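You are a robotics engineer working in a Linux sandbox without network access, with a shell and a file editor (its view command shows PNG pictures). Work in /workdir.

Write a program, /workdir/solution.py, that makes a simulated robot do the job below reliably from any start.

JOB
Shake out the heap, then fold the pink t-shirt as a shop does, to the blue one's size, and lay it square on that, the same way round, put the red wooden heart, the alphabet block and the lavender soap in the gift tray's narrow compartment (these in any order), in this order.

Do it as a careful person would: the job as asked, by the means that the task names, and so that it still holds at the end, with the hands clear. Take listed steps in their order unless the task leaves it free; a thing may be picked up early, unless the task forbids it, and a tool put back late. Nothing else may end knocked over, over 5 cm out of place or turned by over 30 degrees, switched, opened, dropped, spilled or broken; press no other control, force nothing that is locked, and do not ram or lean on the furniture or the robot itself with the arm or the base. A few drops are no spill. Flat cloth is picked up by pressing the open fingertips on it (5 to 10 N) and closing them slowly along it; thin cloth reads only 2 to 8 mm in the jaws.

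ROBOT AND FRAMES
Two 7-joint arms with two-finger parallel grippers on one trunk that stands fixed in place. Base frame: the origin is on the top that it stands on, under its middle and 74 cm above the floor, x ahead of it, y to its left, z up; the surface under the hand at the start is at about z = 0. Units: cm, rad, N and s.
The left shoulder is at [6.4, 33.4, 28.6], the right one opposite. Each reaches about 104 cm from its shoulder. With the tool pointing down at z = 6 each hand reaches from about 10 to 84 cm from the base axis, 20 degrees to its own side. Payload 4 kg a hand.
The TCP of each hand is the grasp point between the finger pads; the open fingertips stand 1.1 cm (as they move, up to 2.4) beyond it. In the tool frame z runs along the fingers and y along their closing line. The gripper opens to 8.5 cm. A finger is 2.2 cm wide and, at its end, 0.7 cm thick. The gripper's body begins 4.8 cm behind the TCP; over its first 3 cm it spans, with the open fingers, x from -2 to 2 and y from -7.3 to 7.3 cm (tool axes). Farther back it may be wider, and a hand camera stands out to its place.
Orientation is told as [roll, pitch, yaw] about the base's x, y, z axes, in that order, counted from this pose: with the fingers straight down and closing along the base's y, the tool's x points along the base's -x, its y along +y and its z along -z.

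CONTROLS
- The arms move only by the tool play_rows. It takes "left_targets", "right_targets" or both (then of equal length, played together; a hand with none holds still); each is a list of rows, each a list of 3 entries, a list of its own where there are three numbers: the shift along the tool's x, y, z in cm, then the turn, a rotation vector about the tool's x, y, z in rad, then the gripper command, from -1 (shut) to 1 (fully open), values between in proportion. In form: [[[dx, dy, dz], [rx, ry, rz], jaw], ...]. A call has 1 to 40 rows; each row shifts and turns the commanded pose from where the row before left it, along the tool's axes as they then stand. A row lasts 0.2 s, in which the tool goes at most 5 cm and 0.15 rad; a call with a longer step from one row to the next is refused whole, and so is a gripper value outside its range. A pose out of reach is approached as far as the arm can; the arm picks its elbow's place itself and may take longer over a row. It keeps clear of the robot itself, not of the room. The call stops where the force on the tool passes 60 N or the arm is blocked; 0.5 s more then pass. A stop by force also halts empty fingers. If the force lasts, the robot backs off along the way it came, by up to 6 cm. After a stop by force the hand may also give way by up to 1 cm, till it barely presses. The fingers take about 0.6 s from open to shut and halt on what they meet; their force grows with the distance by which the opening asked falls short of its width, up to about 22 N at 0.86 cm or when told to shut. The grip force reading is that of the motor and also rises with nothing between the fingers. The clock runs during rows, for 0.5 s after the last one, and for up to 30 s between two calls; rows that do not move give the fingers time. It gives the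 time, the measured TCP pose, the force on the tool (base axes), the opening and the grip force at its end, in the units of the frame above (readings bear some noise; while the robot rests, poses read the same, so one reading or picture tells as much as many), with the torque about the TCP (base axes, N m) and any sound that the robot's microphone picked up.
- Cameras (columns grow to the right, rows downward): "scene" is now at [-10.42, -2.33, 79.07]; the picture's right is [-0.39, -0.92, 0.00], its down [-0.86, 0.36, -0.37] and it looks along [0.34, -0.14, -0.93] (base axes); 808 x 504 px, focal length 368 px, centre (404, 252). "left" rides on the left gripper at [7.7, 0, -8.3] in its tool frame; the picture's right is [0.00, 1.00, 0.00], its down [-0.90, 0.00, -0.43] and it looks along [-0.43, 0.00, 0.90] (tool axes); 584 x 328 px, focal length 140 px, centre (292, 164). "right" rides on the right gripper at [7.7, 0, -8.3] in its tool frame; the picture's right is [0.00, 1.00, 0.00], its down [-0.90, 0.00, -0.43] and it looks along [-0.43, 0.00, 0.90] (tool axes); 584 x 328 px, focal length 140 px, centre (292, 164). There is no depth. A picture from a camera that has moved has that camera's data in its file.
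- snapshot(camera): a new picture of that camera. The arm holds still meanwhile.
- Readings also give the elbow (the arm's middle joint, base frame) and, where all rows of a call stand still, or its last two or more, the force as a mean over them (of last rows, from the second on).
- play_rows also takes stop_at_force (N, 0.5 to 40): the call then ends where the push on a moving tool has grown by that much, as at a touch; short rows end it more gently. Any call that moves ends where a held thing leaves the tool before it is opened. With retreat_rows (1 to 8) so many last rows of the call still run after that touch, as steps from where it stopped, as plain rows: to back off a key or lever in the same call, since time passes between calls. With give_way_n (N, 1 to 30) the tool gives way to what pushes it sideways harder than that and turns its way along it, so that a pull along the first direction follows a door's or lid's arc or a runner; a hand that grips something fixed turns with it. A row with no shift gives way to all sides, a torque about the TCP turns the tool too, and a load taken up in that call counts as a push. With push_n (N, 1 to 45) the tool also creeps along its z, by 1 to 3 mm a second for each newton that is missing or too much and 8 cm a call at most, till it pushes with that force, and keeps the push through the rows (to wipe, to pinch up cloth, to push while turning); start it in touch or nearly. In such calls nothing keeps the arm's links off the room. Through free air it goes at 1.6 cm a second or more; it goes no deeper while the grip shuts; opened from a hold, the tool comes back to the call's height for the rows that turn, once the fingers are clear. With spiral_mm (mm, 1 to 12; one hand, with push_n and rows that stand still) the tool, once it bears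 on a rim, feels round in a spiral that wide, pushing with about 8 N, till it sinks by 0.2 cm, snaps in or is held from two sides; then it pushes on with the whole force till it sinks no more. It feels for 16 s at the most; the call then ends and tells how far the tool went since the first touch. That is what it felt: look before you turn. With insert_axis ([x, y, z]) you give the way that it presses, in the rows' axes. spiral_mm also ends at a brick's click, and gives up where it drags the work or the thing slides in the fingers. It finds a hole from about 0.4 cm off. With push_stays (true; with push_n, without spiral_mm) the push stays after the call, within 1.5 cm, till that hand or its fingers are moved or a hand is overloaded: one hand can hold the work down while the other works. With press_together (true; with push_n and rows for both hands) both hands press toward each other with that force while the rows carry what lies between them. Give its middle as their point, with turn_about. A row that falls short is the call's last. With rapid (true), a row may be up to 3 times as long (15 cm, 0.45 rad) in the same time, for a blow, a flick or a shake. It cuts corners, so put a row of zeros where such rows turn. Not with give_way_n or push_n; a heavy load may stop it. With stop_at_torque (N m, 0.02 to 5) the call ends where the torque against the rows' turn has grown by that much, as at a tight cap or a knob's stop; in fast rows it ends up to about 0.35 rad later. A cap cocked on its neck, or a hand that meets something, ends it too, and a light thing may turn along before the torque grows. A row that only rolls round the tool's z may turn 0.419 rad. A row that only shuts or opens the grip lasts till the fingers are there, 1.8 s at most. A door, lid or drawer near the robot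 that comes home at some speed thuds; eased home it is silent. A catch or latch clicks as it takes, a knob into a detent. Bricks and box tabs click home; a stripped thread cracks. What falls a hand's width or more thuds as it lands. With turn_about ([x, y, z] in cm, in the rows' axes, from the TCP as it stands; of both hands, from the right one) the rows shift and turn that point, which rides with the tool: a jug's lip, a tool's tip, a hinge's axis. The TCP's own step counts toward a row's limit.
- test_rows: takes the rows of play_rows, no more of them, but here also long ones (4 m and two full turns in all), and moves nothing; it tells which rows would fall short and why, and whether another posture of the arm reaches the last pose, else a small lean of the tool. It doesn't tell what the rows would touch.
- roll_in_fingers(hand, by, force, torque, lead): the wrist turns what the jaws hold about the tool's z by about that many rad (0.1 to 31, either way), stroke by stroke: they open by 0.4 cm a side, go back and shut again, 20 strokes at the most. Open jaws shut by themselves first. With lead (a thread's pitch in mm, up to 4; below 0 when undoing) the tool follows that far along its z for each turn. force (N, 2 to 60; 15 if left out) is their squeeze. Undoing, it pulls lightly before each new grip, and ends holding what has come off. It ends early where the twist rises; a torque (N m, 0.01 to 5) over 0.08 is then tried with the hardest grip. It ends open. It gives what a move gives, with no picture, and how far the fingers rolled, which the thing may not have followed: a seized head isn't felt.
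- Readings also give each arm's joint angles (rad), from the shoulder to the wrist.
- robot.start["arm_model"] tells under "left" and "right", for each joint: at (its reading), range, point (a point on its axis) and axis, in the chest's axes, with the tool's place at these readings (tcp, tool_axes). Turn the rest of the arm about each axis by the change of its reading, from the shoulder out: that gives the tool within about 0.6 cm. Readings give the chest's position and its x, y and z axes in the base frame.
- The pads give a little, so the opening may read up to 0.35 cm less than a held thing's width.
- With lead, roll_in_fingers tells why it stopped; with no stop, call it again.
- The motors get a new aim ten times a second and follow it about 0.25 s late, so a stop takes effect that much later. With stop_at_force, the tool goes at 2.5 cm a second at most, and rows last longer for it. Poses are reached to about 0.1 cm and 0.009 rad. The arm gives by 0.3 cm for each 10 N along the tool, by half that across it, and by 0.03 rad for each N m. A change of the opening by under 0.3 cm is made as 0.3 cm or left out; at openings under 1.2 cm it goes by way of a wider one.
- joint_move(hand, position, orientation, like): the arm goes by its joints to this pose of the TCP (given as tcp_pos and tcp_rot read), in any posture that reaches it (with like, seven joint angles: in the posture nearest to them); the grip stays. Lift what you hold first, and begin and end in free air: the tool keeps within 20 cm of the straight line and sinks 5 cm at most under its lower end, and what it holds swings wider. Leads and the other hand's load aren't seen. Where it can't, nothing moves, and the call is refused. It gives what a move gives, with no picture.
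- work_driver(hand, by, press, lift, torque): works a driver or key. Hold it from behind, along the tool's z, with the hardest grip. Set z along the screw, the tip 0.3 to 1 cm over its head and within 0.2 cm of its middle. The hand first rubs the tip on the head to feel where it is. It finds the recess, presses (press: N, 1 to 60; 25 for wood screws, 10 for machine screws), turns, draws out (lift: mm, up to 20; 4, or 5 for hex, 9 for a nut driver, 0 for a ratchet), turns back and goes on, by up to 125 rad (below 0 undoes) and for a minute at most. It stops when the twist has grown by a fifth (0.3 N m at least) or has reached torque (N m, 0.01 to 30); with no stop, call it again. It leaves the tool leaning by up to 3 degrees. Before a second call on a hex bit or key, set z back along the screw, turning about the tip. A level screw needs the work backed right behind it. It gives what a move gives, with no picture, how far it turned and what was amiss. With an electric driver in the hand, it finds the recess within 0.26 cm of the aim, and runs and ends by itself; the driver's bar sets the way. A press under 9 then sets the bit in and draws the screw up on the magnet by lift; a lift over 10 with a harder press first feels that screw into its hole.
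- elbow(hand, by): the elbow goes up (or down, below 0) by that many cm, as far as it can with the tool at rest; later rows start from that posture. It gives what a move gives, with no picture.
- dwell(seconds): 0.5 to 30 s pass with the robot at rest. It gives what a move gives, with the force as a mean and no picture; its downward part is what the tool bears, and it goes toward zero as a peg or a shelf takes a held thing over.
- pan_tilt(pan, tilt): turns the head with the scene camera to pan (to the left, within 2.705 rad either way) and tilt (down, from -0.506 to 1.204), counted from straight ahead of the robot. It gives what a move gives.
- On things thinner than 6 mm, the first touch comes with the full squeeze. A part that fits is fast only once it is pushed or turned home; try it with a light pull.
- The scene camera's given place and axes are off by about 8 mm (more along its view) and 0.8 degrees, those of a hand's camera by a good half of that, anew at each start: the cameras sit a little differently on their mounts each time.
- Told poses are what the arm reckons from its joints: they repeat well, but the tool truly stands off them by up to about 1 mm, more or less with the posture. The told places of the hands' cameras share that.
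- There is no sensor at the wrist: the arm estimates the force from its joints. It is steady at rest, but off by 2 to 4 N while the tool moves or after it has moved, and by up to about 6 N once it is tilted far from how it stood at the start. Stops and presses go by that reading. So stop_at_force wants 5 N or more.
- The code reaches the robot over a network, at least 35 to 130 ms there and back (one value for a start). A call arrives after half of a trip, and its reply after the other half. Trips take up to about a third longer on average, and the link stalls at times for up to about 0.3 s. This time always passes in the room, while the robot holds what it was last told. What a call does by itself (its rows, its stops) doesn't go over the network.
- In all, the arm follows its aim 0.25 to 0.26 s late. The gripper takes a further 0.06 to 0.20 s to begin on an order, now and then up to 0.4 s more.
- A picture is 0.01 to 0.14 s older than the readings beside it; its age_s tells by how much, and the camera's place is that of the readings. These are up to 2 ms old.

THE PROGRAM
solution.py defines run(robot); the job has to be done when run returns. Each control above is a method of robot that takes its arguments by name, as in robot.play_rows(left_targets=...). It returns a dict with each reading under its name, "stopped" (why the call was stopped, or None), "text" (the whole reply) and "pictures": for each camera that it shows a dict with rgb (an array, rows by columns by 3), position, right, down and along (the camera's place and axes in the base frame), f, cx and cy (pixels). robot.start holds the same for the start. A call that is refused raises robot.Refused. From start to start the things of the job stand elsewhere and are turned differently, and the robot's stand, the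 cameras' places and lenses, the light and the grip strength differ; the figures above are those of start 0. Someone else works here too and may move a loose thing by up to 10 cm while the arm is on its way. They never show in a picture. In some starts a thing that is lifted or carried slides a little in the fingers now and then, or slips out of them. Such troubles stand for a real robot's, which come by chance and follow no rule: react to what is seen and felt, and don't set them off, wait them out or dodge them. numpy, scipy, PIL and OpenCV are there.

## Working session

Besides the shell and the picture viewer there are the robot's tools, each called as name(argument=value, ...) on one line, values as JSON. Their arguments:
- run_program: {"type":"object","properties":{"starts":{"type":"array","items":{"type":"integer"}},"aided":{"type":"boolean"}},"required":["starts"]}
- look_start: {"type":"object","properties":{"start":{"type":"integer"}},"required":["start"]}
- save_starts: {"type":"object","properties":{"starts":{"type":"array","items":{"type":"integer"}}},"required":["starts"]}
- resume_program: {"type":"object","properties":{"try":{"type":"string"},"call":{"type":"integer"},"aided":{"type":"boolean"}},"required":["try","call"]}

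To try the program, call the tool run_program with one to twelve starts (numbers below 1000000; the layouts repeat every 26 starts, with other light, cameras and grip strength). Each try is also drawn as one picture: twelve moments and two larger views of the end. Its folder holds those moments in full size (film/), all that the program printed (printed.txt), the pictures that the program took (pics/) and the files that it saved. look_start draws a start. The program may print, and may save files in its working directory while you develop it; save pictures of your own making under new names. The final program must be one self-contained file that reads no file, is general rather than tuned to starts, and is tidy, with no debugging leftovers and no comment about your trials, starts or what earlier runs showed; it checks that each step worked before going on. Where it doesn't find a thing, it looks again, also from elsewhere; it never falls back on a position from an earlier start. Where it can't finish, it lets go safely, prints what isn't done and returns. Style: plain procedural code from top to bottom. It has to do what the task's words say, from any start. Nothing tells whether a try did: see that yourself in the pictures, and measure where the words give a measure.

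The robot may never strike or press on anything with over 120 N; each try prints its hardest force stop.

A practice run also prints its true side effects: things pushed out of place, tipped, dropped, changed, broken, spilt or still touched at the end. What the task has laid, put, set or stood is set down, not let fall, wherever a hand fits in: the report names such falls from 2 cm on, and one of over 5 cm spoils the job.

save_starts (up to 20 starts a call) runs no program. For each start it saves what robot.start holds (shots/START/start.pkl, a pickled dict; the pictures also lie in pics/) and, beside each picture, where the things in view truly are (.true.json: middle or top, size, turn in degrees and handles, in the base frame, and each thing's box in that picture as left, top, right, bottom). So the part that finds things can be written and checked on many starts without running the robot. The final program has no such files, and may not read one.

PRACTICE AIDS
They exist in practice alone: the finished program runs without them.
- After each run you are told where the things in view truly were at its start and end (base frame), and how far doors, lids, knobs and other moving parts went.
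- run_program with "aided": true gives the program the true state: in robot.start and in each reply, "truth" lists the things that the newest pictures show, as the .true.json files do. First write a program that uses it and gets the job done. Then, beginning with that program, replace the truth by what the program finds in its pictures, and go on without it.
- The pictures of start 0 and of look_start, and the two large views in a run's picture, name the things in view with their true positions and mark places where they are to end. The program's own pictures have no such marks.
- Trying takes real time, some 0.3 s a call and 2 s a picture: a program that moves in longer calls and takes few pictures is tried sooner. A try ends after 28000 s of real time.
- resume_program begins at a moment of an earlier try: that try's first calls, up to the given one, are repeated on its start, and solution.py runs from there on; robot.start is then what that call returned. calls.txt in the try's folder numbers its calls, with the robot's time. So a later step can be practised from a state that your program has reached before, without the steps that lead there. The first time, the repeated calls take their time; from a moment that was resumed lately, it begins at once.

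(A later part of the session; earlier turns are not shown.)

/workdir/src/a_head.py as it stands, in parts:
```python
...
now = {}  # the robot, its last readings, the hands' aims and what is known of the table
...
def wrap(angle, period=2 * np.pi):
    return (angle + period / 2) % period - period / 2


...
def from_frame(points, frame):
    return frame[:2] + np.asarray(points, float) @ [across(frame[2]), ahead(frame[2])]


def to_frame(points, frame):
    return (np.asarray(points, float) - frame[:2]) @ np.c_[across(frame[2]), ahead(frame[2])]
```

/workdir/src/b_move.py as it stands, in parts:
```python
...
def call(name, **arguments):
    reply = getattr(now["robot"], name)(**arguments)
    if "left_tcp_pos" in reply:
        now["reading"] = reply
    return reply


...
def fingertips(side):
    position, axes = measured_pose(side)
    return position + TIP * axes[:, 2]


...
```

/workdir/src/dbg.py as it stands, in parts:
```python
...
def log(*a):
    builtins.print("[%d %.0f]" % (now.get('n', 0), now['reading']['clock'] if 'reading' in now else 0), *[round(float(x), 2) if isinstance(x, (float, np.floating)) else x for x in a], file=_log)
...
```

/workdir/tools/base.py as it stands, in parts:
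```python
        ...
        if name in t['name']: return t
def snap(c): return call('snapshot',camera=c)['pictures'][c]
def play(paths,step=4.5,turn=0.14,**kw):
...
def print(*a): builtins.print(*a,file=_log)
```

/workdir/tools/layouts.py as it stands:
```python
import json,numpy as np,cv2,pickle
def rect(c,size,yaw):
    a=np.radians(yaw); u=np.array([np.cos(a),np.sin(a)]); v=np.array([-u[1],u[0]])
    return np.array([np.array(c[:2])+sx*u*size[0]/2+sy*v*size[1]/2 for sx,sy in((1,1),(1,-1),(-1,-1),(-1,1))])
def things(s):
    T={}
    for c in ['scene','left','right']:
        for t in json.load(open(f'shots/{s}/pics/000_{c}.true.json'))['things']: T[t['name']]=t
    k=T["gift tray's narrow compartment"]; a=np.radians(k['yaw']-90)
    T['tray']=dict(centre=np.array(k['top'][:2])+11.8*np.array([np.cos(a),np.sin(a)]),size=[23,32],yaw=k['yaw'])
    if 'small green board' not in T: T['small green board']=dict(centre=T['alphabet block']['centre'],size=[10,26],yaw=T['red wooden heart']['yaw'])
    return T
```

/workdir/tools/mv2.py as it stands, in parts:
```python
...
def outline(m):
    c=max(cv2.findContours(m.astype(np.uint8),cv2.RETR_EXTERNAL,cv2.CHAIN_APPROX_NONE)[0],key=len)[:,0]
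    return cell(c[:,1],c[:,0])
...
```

View /workdir/out/m.png

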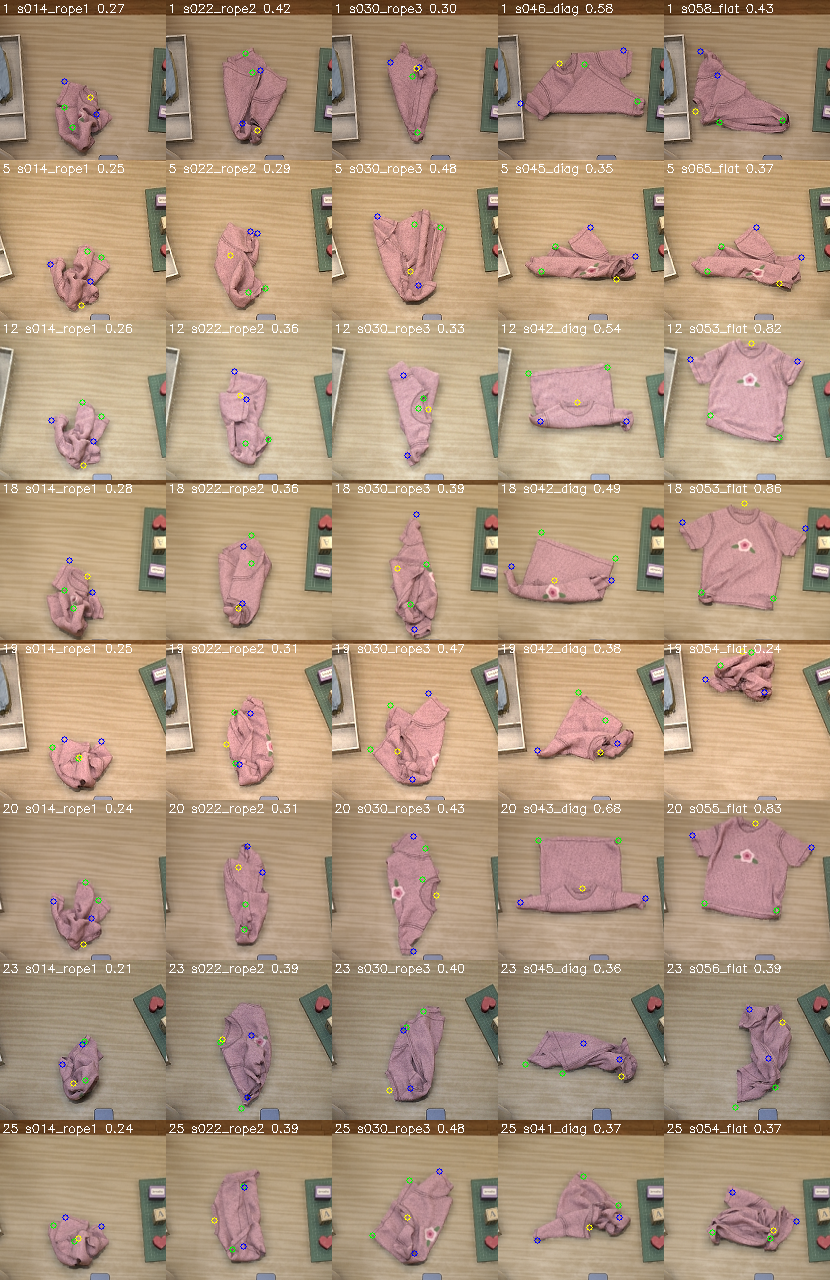

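```bash
cd /workdir; cat > tools/lay_sheet.py <<'E'
exec(open('tools/layouts.py').read())
R=1.9; tiles=[]
for s in range(26):
    T=things(s); im=np.full((int(62*R),int(150*R),3),235,np.uint8)
    px=lambda P:np.int32(np.c_[(78-np.array(P)[:,1])*R,(58-np.array(P)[:,0])*R])
    for n,c in (('tray',(150,150,150)),('folded blue baby t-shirt',(220,120,60)),('small green board',(60,160,60))):
        t=T[n]; cv2.fillPoly(im,[px(rect(t['centre'],t['size'],t['yaw']))],c)
    p=T.get('pink baby t-shirt')
    if p: cv2.fillPoly(im,[px([c[:2] for c in p['corners']])],(180,130,250))
    cv2.line(im,*map(tuple,px([[54.5,78],[54.5,-72]])),(0,0,0))
    for y in (33,0,-33): cv2.circle(im,tuple(px([[6 if y else 3,y]])[0]),int(5*R),(60,60,60),-1)
    cv2.putText(im,str(s),(2,int(58*R)),0,0.5,(0,0,200),1); im[-1]=0; im[:,-1]=0; tiles.append(im)
tiles+=[tiles[0]*0]*4
cv2.imwrite('out/l.png',np.vstack([np.hstack(tiles[i:i+5]) for i in range(0,30,5)]))
E
python3 tools/lay_sheet.py
```

```text
Traceback (most recent call last):
  File "/workdir/tools/lay_sheet.py", line 7, in <module>
    t=T[n]; cv2.fillPoly(im,[px(rect(t['centre'],t['size'],t['yaw']))],c)
      ~^^^
KeyError: 'folded blue baby t-shirt'
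```

View /workdir/out/l.png

```text
The path /workdir/out/l.png does not exist. Please provide a valid path.
```

```bash
cd /workdir; sed -i "s/t=T\[n\]; cv2.fillPoly/t=T.get(n) or T['tray']; cv2.fillPoly/" tools/lay_sheet.py; python3 tools/lay_sheet.py
```

```text
(no output)
```

View /workdir/out/l.png

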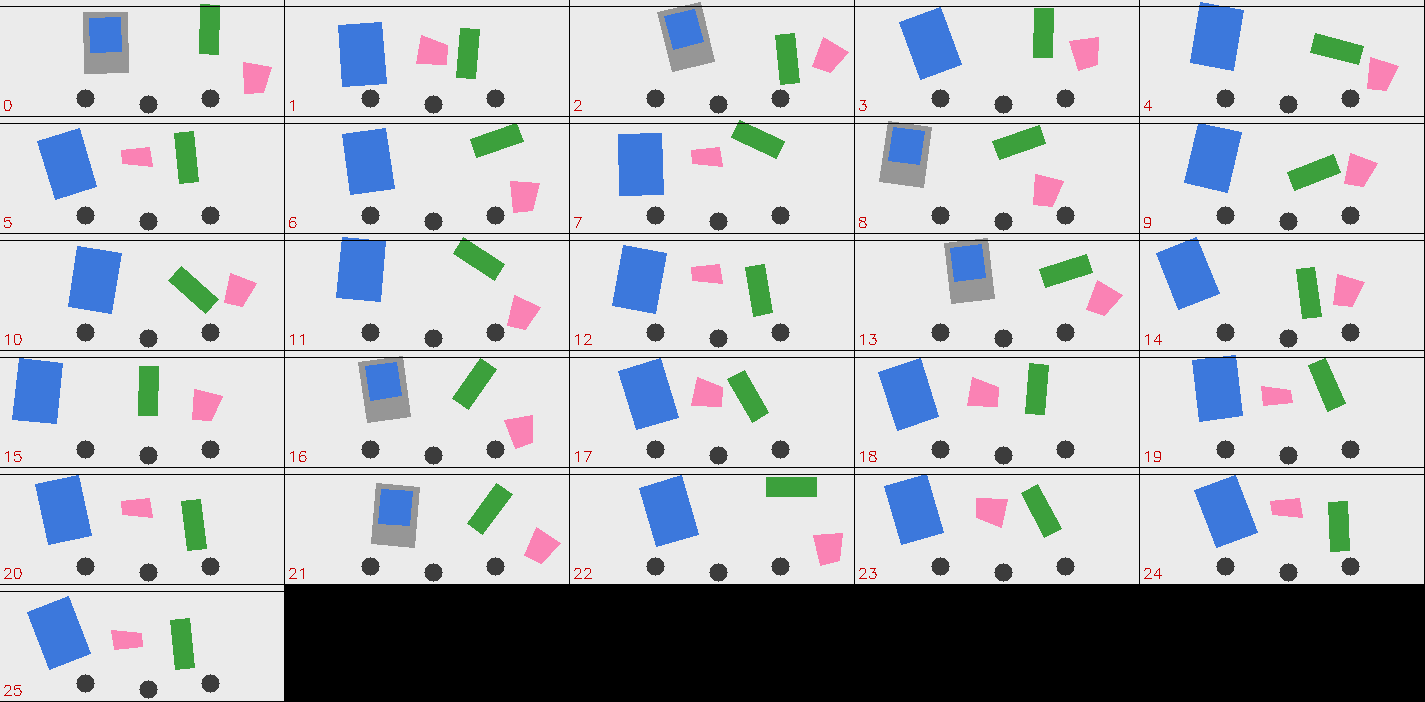

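```bash
cd /workdir; cat > src/c_see.py <<'E'
# ---------------------------------------------------------------- seeing
# Colours are told as three tones, counted from the table's: rosy (red and blue against green),
# warm (red against blue) and light. A top view holds them for each cell of a level plane.

CELL = 0.25
GRID = np.dstack(np.meshgrid(np.arange(0, 64, CELL), np.arange(-84, 92, CELL), indexing="ij"))


def project(picture, points):
    rays = points - picture["position"]
    depth = np.maximum(rays @ picture["along"], 1e-3)
    return (picture["cx"] - 0.5 + picture["f"] * (rays @ picture["right"]) / depth,
            picture["cy"] - 0.5 + picture["f"] * (rays @ picture["down"]) / depth)


def tones_at(picture, places, z):
    """The tones that a picture shows at an array of places at height z; NaN where it shows none."""
    u, v = project(picture, np.dstack([places, np.full(places.shape[:2], z)]))
    return cv2.remap(picture["tones"], u.astype(np.float32), v.astype(np.float32), cv2.INTER_LINEAR,
                     borderValue=(np.nan,) * 3)


def add_tones(picture, camera):
    rgb = cv2.GaussianBlur(picture["rgb"].astype(np.float32), (0, 0), 0.8) + 4
    red, green, blue = np.log(rgb).transpose(2, 0, 1)
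    picture["tones"] = np.dstack([red + blue - 2 * green, red - blue, np.log(rgb.mean(2))])
    if camera not in now["tint"]:
        middle = (abs(GRID[..., 0] - 30) < 20) & (abs(GRID[..., 1]) < 35)
        now["tint"][camera] = np.nanmedian(tones_at(picture, GRID, 0)[middle], axis=0)
    picture["tones"] -= now["tint"][camera]
    return picture


def look(camera):
    return add_tones(call("snapshot", camera=camera)["pictures"][camera], camera)


def is_pink(tones):
    rosy, warm, light = np.moveaxis(tones, -1, 0)
    return (rosy > 0.16) & (rosy < 0.65) & (warm < 0.7 * rosy - 0.02) & (warm > -0.3) & (light > -1.5)


def is_blue(tones):
    rosy, warm, light = np.moveaxis(tones, -1, 0)
    return (warm < -0.34) & (rosy > -0.07) & (rosy < 0.25) & (light > -0.7)


def is_green(tones):
    rosy, warm, light = np.moveaxis(tones, -1, 0)
    return (rosy < -0.11) & (warm < -0.12) & (light < -0.1) & (light > -1.2)


def patches(mask, least):
    """The patches of a top view's mask of at least that area, with their holes filled, largest first."""
    labels, count = ndimage.label(ndimage.binary_opening(mask, np.ones((3, 3))))
    areas = np.bincount(labels.ravel(), minlength=count + 1)[1:] * CELL ** 2
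    return [ndimage.binary_fill_holes(labels == k + 1) for k in np.argsort(-areas) if areas[k] >= least]


def box_around(points, heading):
    """The frame nearest to a heading, and the size, of the smallest rectangle around points."""
    middle, _, degrees = cv2.minAreaRect(points.astype(np.float32))
    frame = np.r_[middle, heading + wrap(np.radians(degrees) - heading, np.pi / 2)]
    return frame, np.ptp(to_frame(points, frame), axis=0)
E
cat > tools/env.py <<'E'
import glob,pickle,sys
for f in sorted(glob.glob('/workdir/src/[a-z]_*.py')): exec(open(f).read())
np.set_printoptions(precision=2,suppress=True,linewidth=200)
def load(run,s,tag): return pickle.load(open(sorted(glob.glob(f'/workdir/runs/{run}_start{s}/s*_{tag}.pkl'))[0],'rb'))
def rgb_view(p,z,box=(0,64,-84,92),res=4):
    X,Y=np.meshgrid(np.arange(box[1],box[0],-1/res),np.arange(box[3],box[2],-1/res),indexing='ij')
    u,v=project(p,np.dstack([X,Y,X*0+z])); return cv2.remap(p['rgb'],u.astype(np.float32),v.astype(np.float32),cv2.INTER_CUBIC)[:,:,::-1].copy()
def px(P,box=(0,64,-84,92),res=4): P=np.atleast_2d(P); return np.int32(np.round(np.c_[(box[3]-P[:,1])*res,(box[1]-P[:,0])*res]))
def sheet(tiles,cols,name='/workdir/out/m.png'):
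    tiles=list(tiles); tiles+=[tiles[0]*0]*(-len(tiles)%cols); M=np.vstack([np.hstack(tiles[i:i+cols]) for i in range(0,len(tiles),cols)]); cv2.imwrite(name,M); print(M.shape)
def label(im,s,y=11): cv2.putText(im,s,(2,y),0,0.38,(0,0,0),2); cv2.putText(im,s,(2,y),0,0.38,(255,255,255),1); return im
E
cat > tools/t1.py <<'E'
exec(open('/workdir/tools/env.py').read())
tiles=[]
for s in (0,2,4,6,8,10,13,14,15,16,17,21):
    pics,truth,_=load('015',s,'survey'); now['tint']={}
    L,R=add_tones(pics[0],'left'),add_tones(pics[1],'right')
    im=np.where((GRID[::-1,::-1,1:]>0),rgb_view(L,0),rgb_view(R,0))
    for p,k in ((L,0),(R,1)):
        T=tones_at(p,GRID,0.5)
        for f,c in ((is_pink,(255,0,255)),(is_blue,(255,0,0)),(is_green,(0,255,0))):
            m=f(T)[::-1,::-1].astype(np.uint8); m=cv2.morphologyEx(m,cv2.MORPH_OPEN,np.ones((3,3)))
            cv2.drawContours(im,cv2.findContours(m,cv2.RETR_LIST,1)[0],-1,tuple(int(v*(1-.45*k)) for v in c),1)
    tiles.append(label(im[:,30:-40].copy(),str(s)))
sheet(tiles,3)
E
python3 tools/t1.py
```

```text
(1024, 1902, 3)
```

View /workdir/out/m.png

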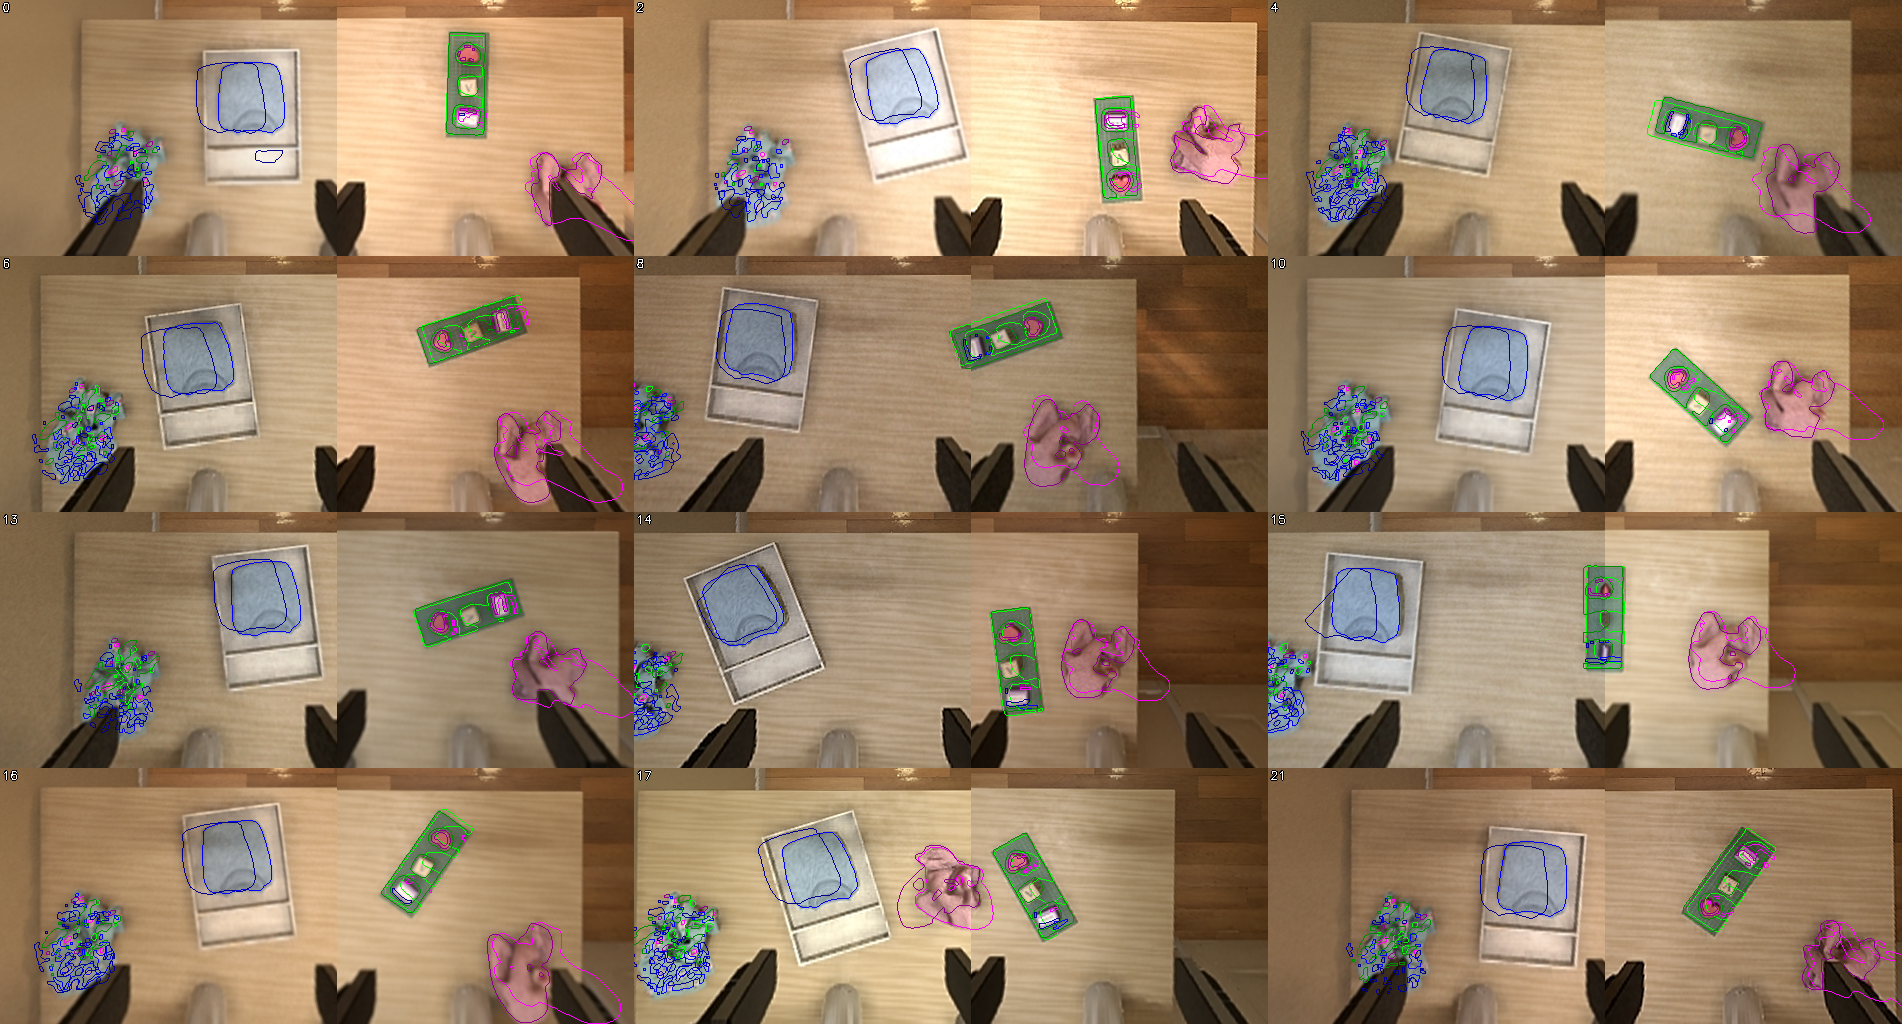

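```bash
cd /workdir; cat > src/d_table.py <<'E'
# ---------------------------------------------------------------- the table

TRAY = np.array([23.0, 32.0])
TRAY_FROM_PILE, COMPARTMENT_FROM_TRAY = 4.3, 11.8  # both toward the collar
PILE_TOP, RIM_TOP, BOARD_TOP = 4.5, 2.6, 0.8


def within(frame, size):
    return (abs(to_frame(GRID, frame)) < np.asarray(size) / 2).all(axis=-1)


def find_pile(picture):
    """Frame of the blue shirt's middle, heading away from its collar, and its size."""
    for patch in patches(is_blue(tones_at(picture, GRID, PILE_TOP - 0.5)), 180):
        frame, size = box_around(GRID[patch], 0.0)
        if patch.sum() * CELL ** 2 > 0.82 * size.prod() and abs(size - 17).max() < 3:
            return frame, size
    return None


def find_board(picture):
    green = ndimage.binary_closing(is_green(tones_at(picture, GRID, BOARD_TOP)), np.ones((5, 5)))
    for patch in patches(green, 120):
        frame, size = box_around(GRID[patch], 0.0)
        if abs(np.sort(size) - [10, 26]).max() < 3.5:
            return frame, size
    return None


def map_table(pictures):
    """Note the pile, the board and, for each cell, how bad it is to lay cloth there."""
    pile = next(filter(None, map(find_pile, pictures)), None)
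    board = next(filter(None, map(find_board, pictures[::-1])), None)
    if pile is None or board is None:
        return False
    bare = np.zeros(GRID.shape[:2], bool)
    for picture in pictures:
        tones = tones_at(picture, GRID, 0)
        rosy, warm, light = np.moveaxis(tones, -1, 0)
        bare |= (abs(rosy) < 0.1) & (warm > -0.15) & (warm < 0.2) & (light > -0.6) | is_pink(tones)
    cost = 4.0 * ndimage.binary_opening(~bare, np.ones((9, 9)), border_value=1)
    cost[within(board[0], board[1] + 2)] = 1.0
    cost[within(board[0], np.maximum(board[1] - 4.5, 6))] = 5.0
    tray = np.r_[from_frame([0, -TRAY_FROM_PILE], pile[0]), pile[0][2]]
    cost[within(tray, TRAY + 1)] = 4.0
    cost[GRID[..., 0] < 13] = 6.0
    now.update(pile=pile[0], board=board[0], cost=ndimage.gaussian_filter(cost, 1.5 / CELL, mode="nearest"))
    return True


def filled(outline, spacing=2.0):
    """Evenly spaced points inside an outline."""
    low, high = outline.min(0), outline.max(0)
    points = np.dstack(np.meshgrid(*[np.linspace(a + 0.3, b - 0.3, int((b - a) / spacing) + 1)
                                     for a, b in zip(low, high)])).reshape(-1, 2)
    return points[[cv2.pointPolygonTest(outline.astype(np.float32), tuple(p), False) >= 0 for p in points]]


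def clutter(points):
    cells = np.clip(((points - GRID[0, 0]) / CELL).astype(int), 0, np.array(GRID.shape[:2]) - 1)
    return now["cost"][cells[..., 0], cells[..., 1]].mean(axis=-1)


def free_place(outline, headings, liked):
    """The frame in which an outline lies freest, near the robot's middle and near a liked heading."""
    points = filled(outline)
    middles = np.dstack(np.meshgrid(np.arange(24, 46.0), np.arange(-26, 32.0))).reshape(-1, 2)
    best = None
    for heading in headings:
        turned = from_frame(points - points.mean(0), np.array([0, 0, heading]))
        costs = (clutter(middles[:, None] + turned) + 0.06 * abs(wrap(heading - liked))
                 + 1e-4 * (((middles - [35, 0]) * [1.5, 1]) ** 2).sum(1))
        k = costs.argmin()
        if best is None or costs[k] < best[0]:
            best = costs[k], np.r_[middles[k] - from_frame(points.mean(0), np.array([0, 0, heading])), heading]
    return best[1]
E
cat > tools/t2.py <<'E'
exec(open('/workdir/tools/env.py').read())
import time
H=np.array([(12.2,0),(12.2,16.8),(15.6,15.8),(19.8,21.7),(10.5,27.2),(5,30)]); SHIRT=np.vstack([H,H[::-1]*[-1,1]])
tiles=[]
for s in (0,2,4,6,8,10,13,14,15,16,17,21):
    pics,truth,_=load('015',s,'survey'); now['tint']={}
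    L,R=add_tones(pics[0],'left'),add_tones(pics[1],'right')
    ok=map_table([L,R]); b=truth['folded blue baby t-shirt']
    im=np.where((GRID[::-1,::-1,1:]>0),rgb_view(L,0),rgb_view(R,0))
    if ok:
        im=(im*(1-0.1*now['cost'][::-1,::-1,None])).astype(np.uint8); t0=time.time(); out=[]
        for hs,lk,c in ((np.radians(np.arange(-40,41,5)),0,(0,255,255)),(np.radians(np.r_[60:101:5,-100:-59:5]),0,(255,255,0))):
            f=free_place(SHIRT,hs,lk); cv2.polylines(im,[px(from_frame(SHIRT,f))],True,c,1); out+=[np.degrees(f[2]),clutter(from_frame(filled(SHIRT),f))]
        print(s,'pile err',now['pile'][:2]-b['centre'][:2],round(np.degrees(now['pile'][2])-b['yaw']+90,1),np.array(out),round(time.time()-t0,2))
    else: print(s,'FAIL',find_pile(L),find_board(R))
    tiles.append(label(im[:,90:-110].copy(),str(s)))
sheet(tiles,3)
E
python3 tools/t2.py
```

```text
0 pile err [ 0.67 -0.48] -2.0 [ 0.    0.04 60.    0.01] 0.25
2 pile err [0.41 0.49] -2.3 [ -5.     0.01 -65.     0.02] 0.24
4 pile err [ 0.02 -0.07] -1.1 [  0.     0.01 -60.     0.  ] 0.23
6 pile err [ 0.63 -0.46] -1.9 [  0.   0. -60.   0.] 0.29
8 pile err [0.56 0.28] 1.7 [ 15.     0.02 -60.     0.01] 0.25
10 pile err [0.29 0.08] -0.8 [-15.     0.04  80.     0.11] 0.25
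13 pile err [0.33 0.65] 0.1 [-5.    0.09 60.    0.19] 0.24
14 pile err [0.01 0.52] -1.2 [  0.   0. -60.   0.] 0.23Traceback (most recent call last):
  File "/workdir/tools/t2.py", line 8, in <module>
    ok=map_table([L,R]); b=truth['folded blue baby t-shirt']
                           ~~~~~^^^^^^^^^^^^^^^^^^^^^^^^^^^^
KeyError: 'folded blue baby t-shirt'
```

View /workdir/out/m.png

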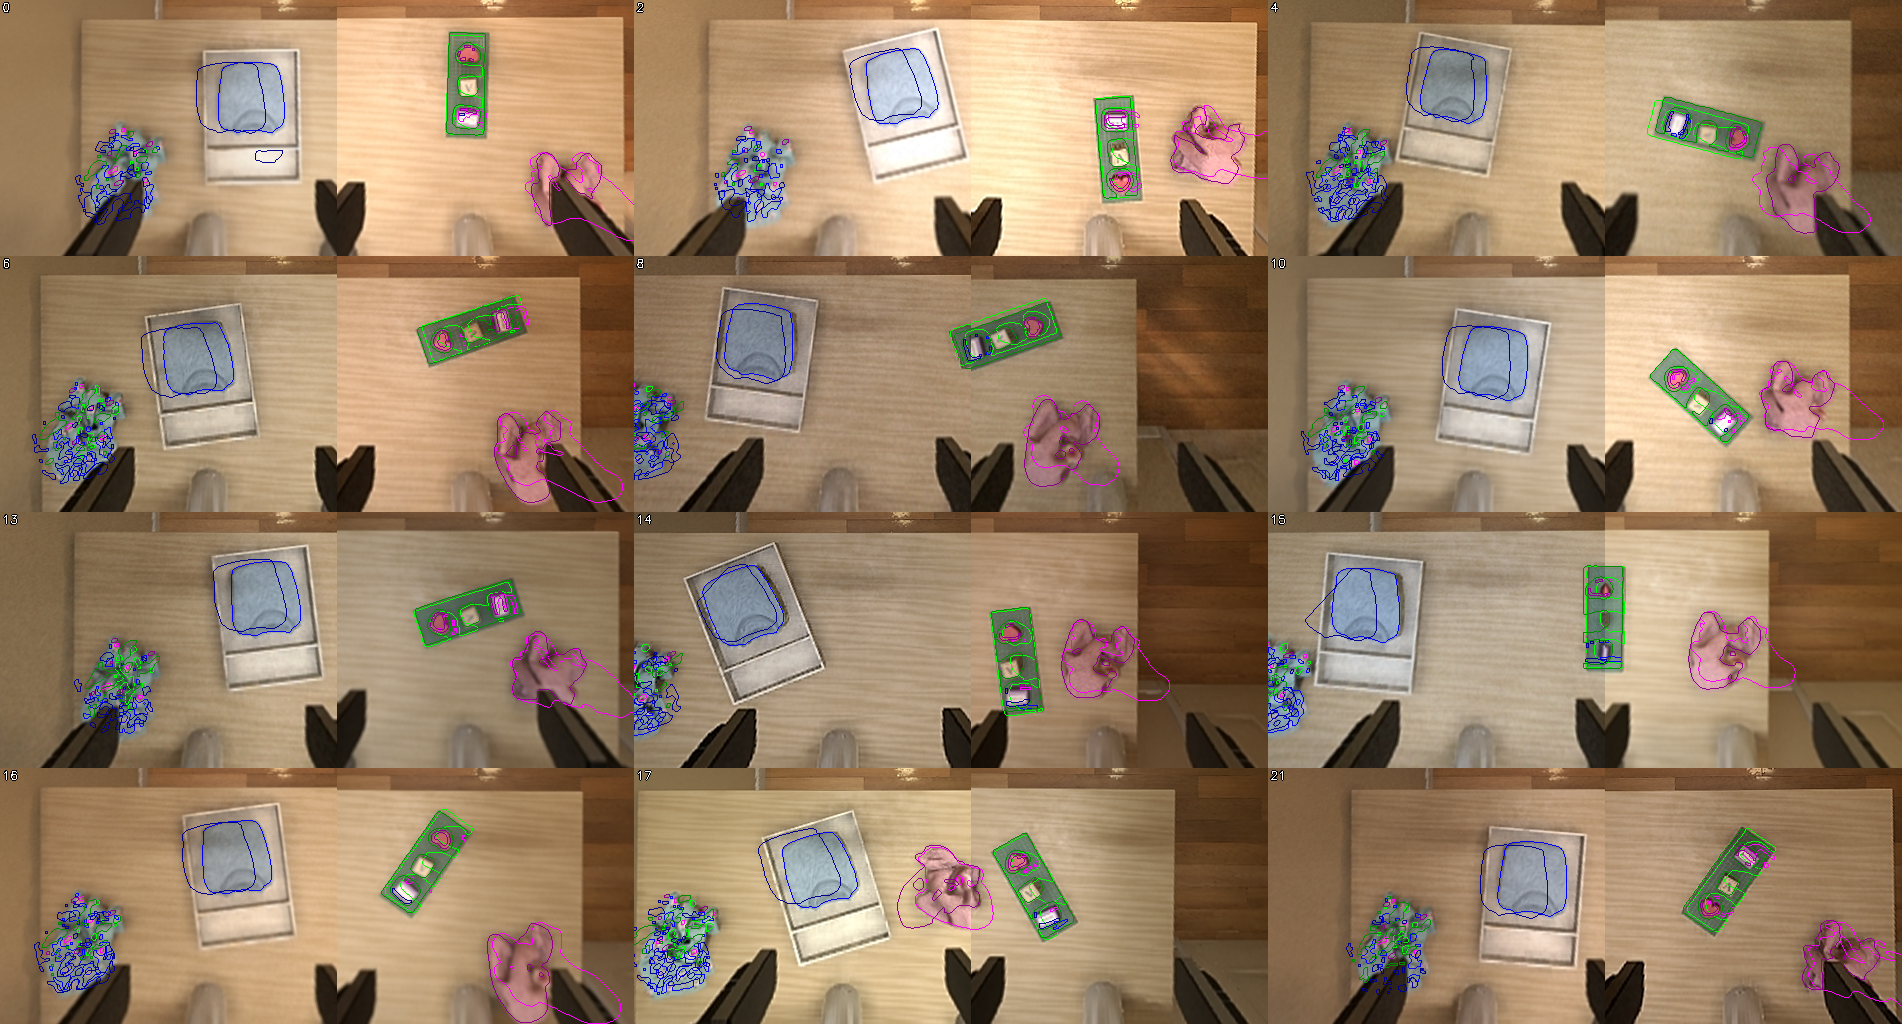

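```bash
cd /workdir; sed -i "s/b=truth\['folded blue baby t-shirt'\]/b=truth.get('folded blue baby t-shirt',dict(centre=[0,0],yaw=90))/" tools/t2.py; python3 tools/t2.py | tail -5
```

```text
15 pile err [41.38 57.75] 0.0 [  0.     0.01 -60.     0.01] 0.27
16 pile err [ 0.4 -0.4] -0.9 [-5.    0.13 80.    0.24] 0.22
17 pile err [ 0.12 -0.56] -1.6 [  5.     0.04 -70.     0.06] 0.22
21 pile err [ 0.2  -1.05] -1.9 [-10.     0.05  65.     0.12] 0.26
(1024, 1512, 3)
```

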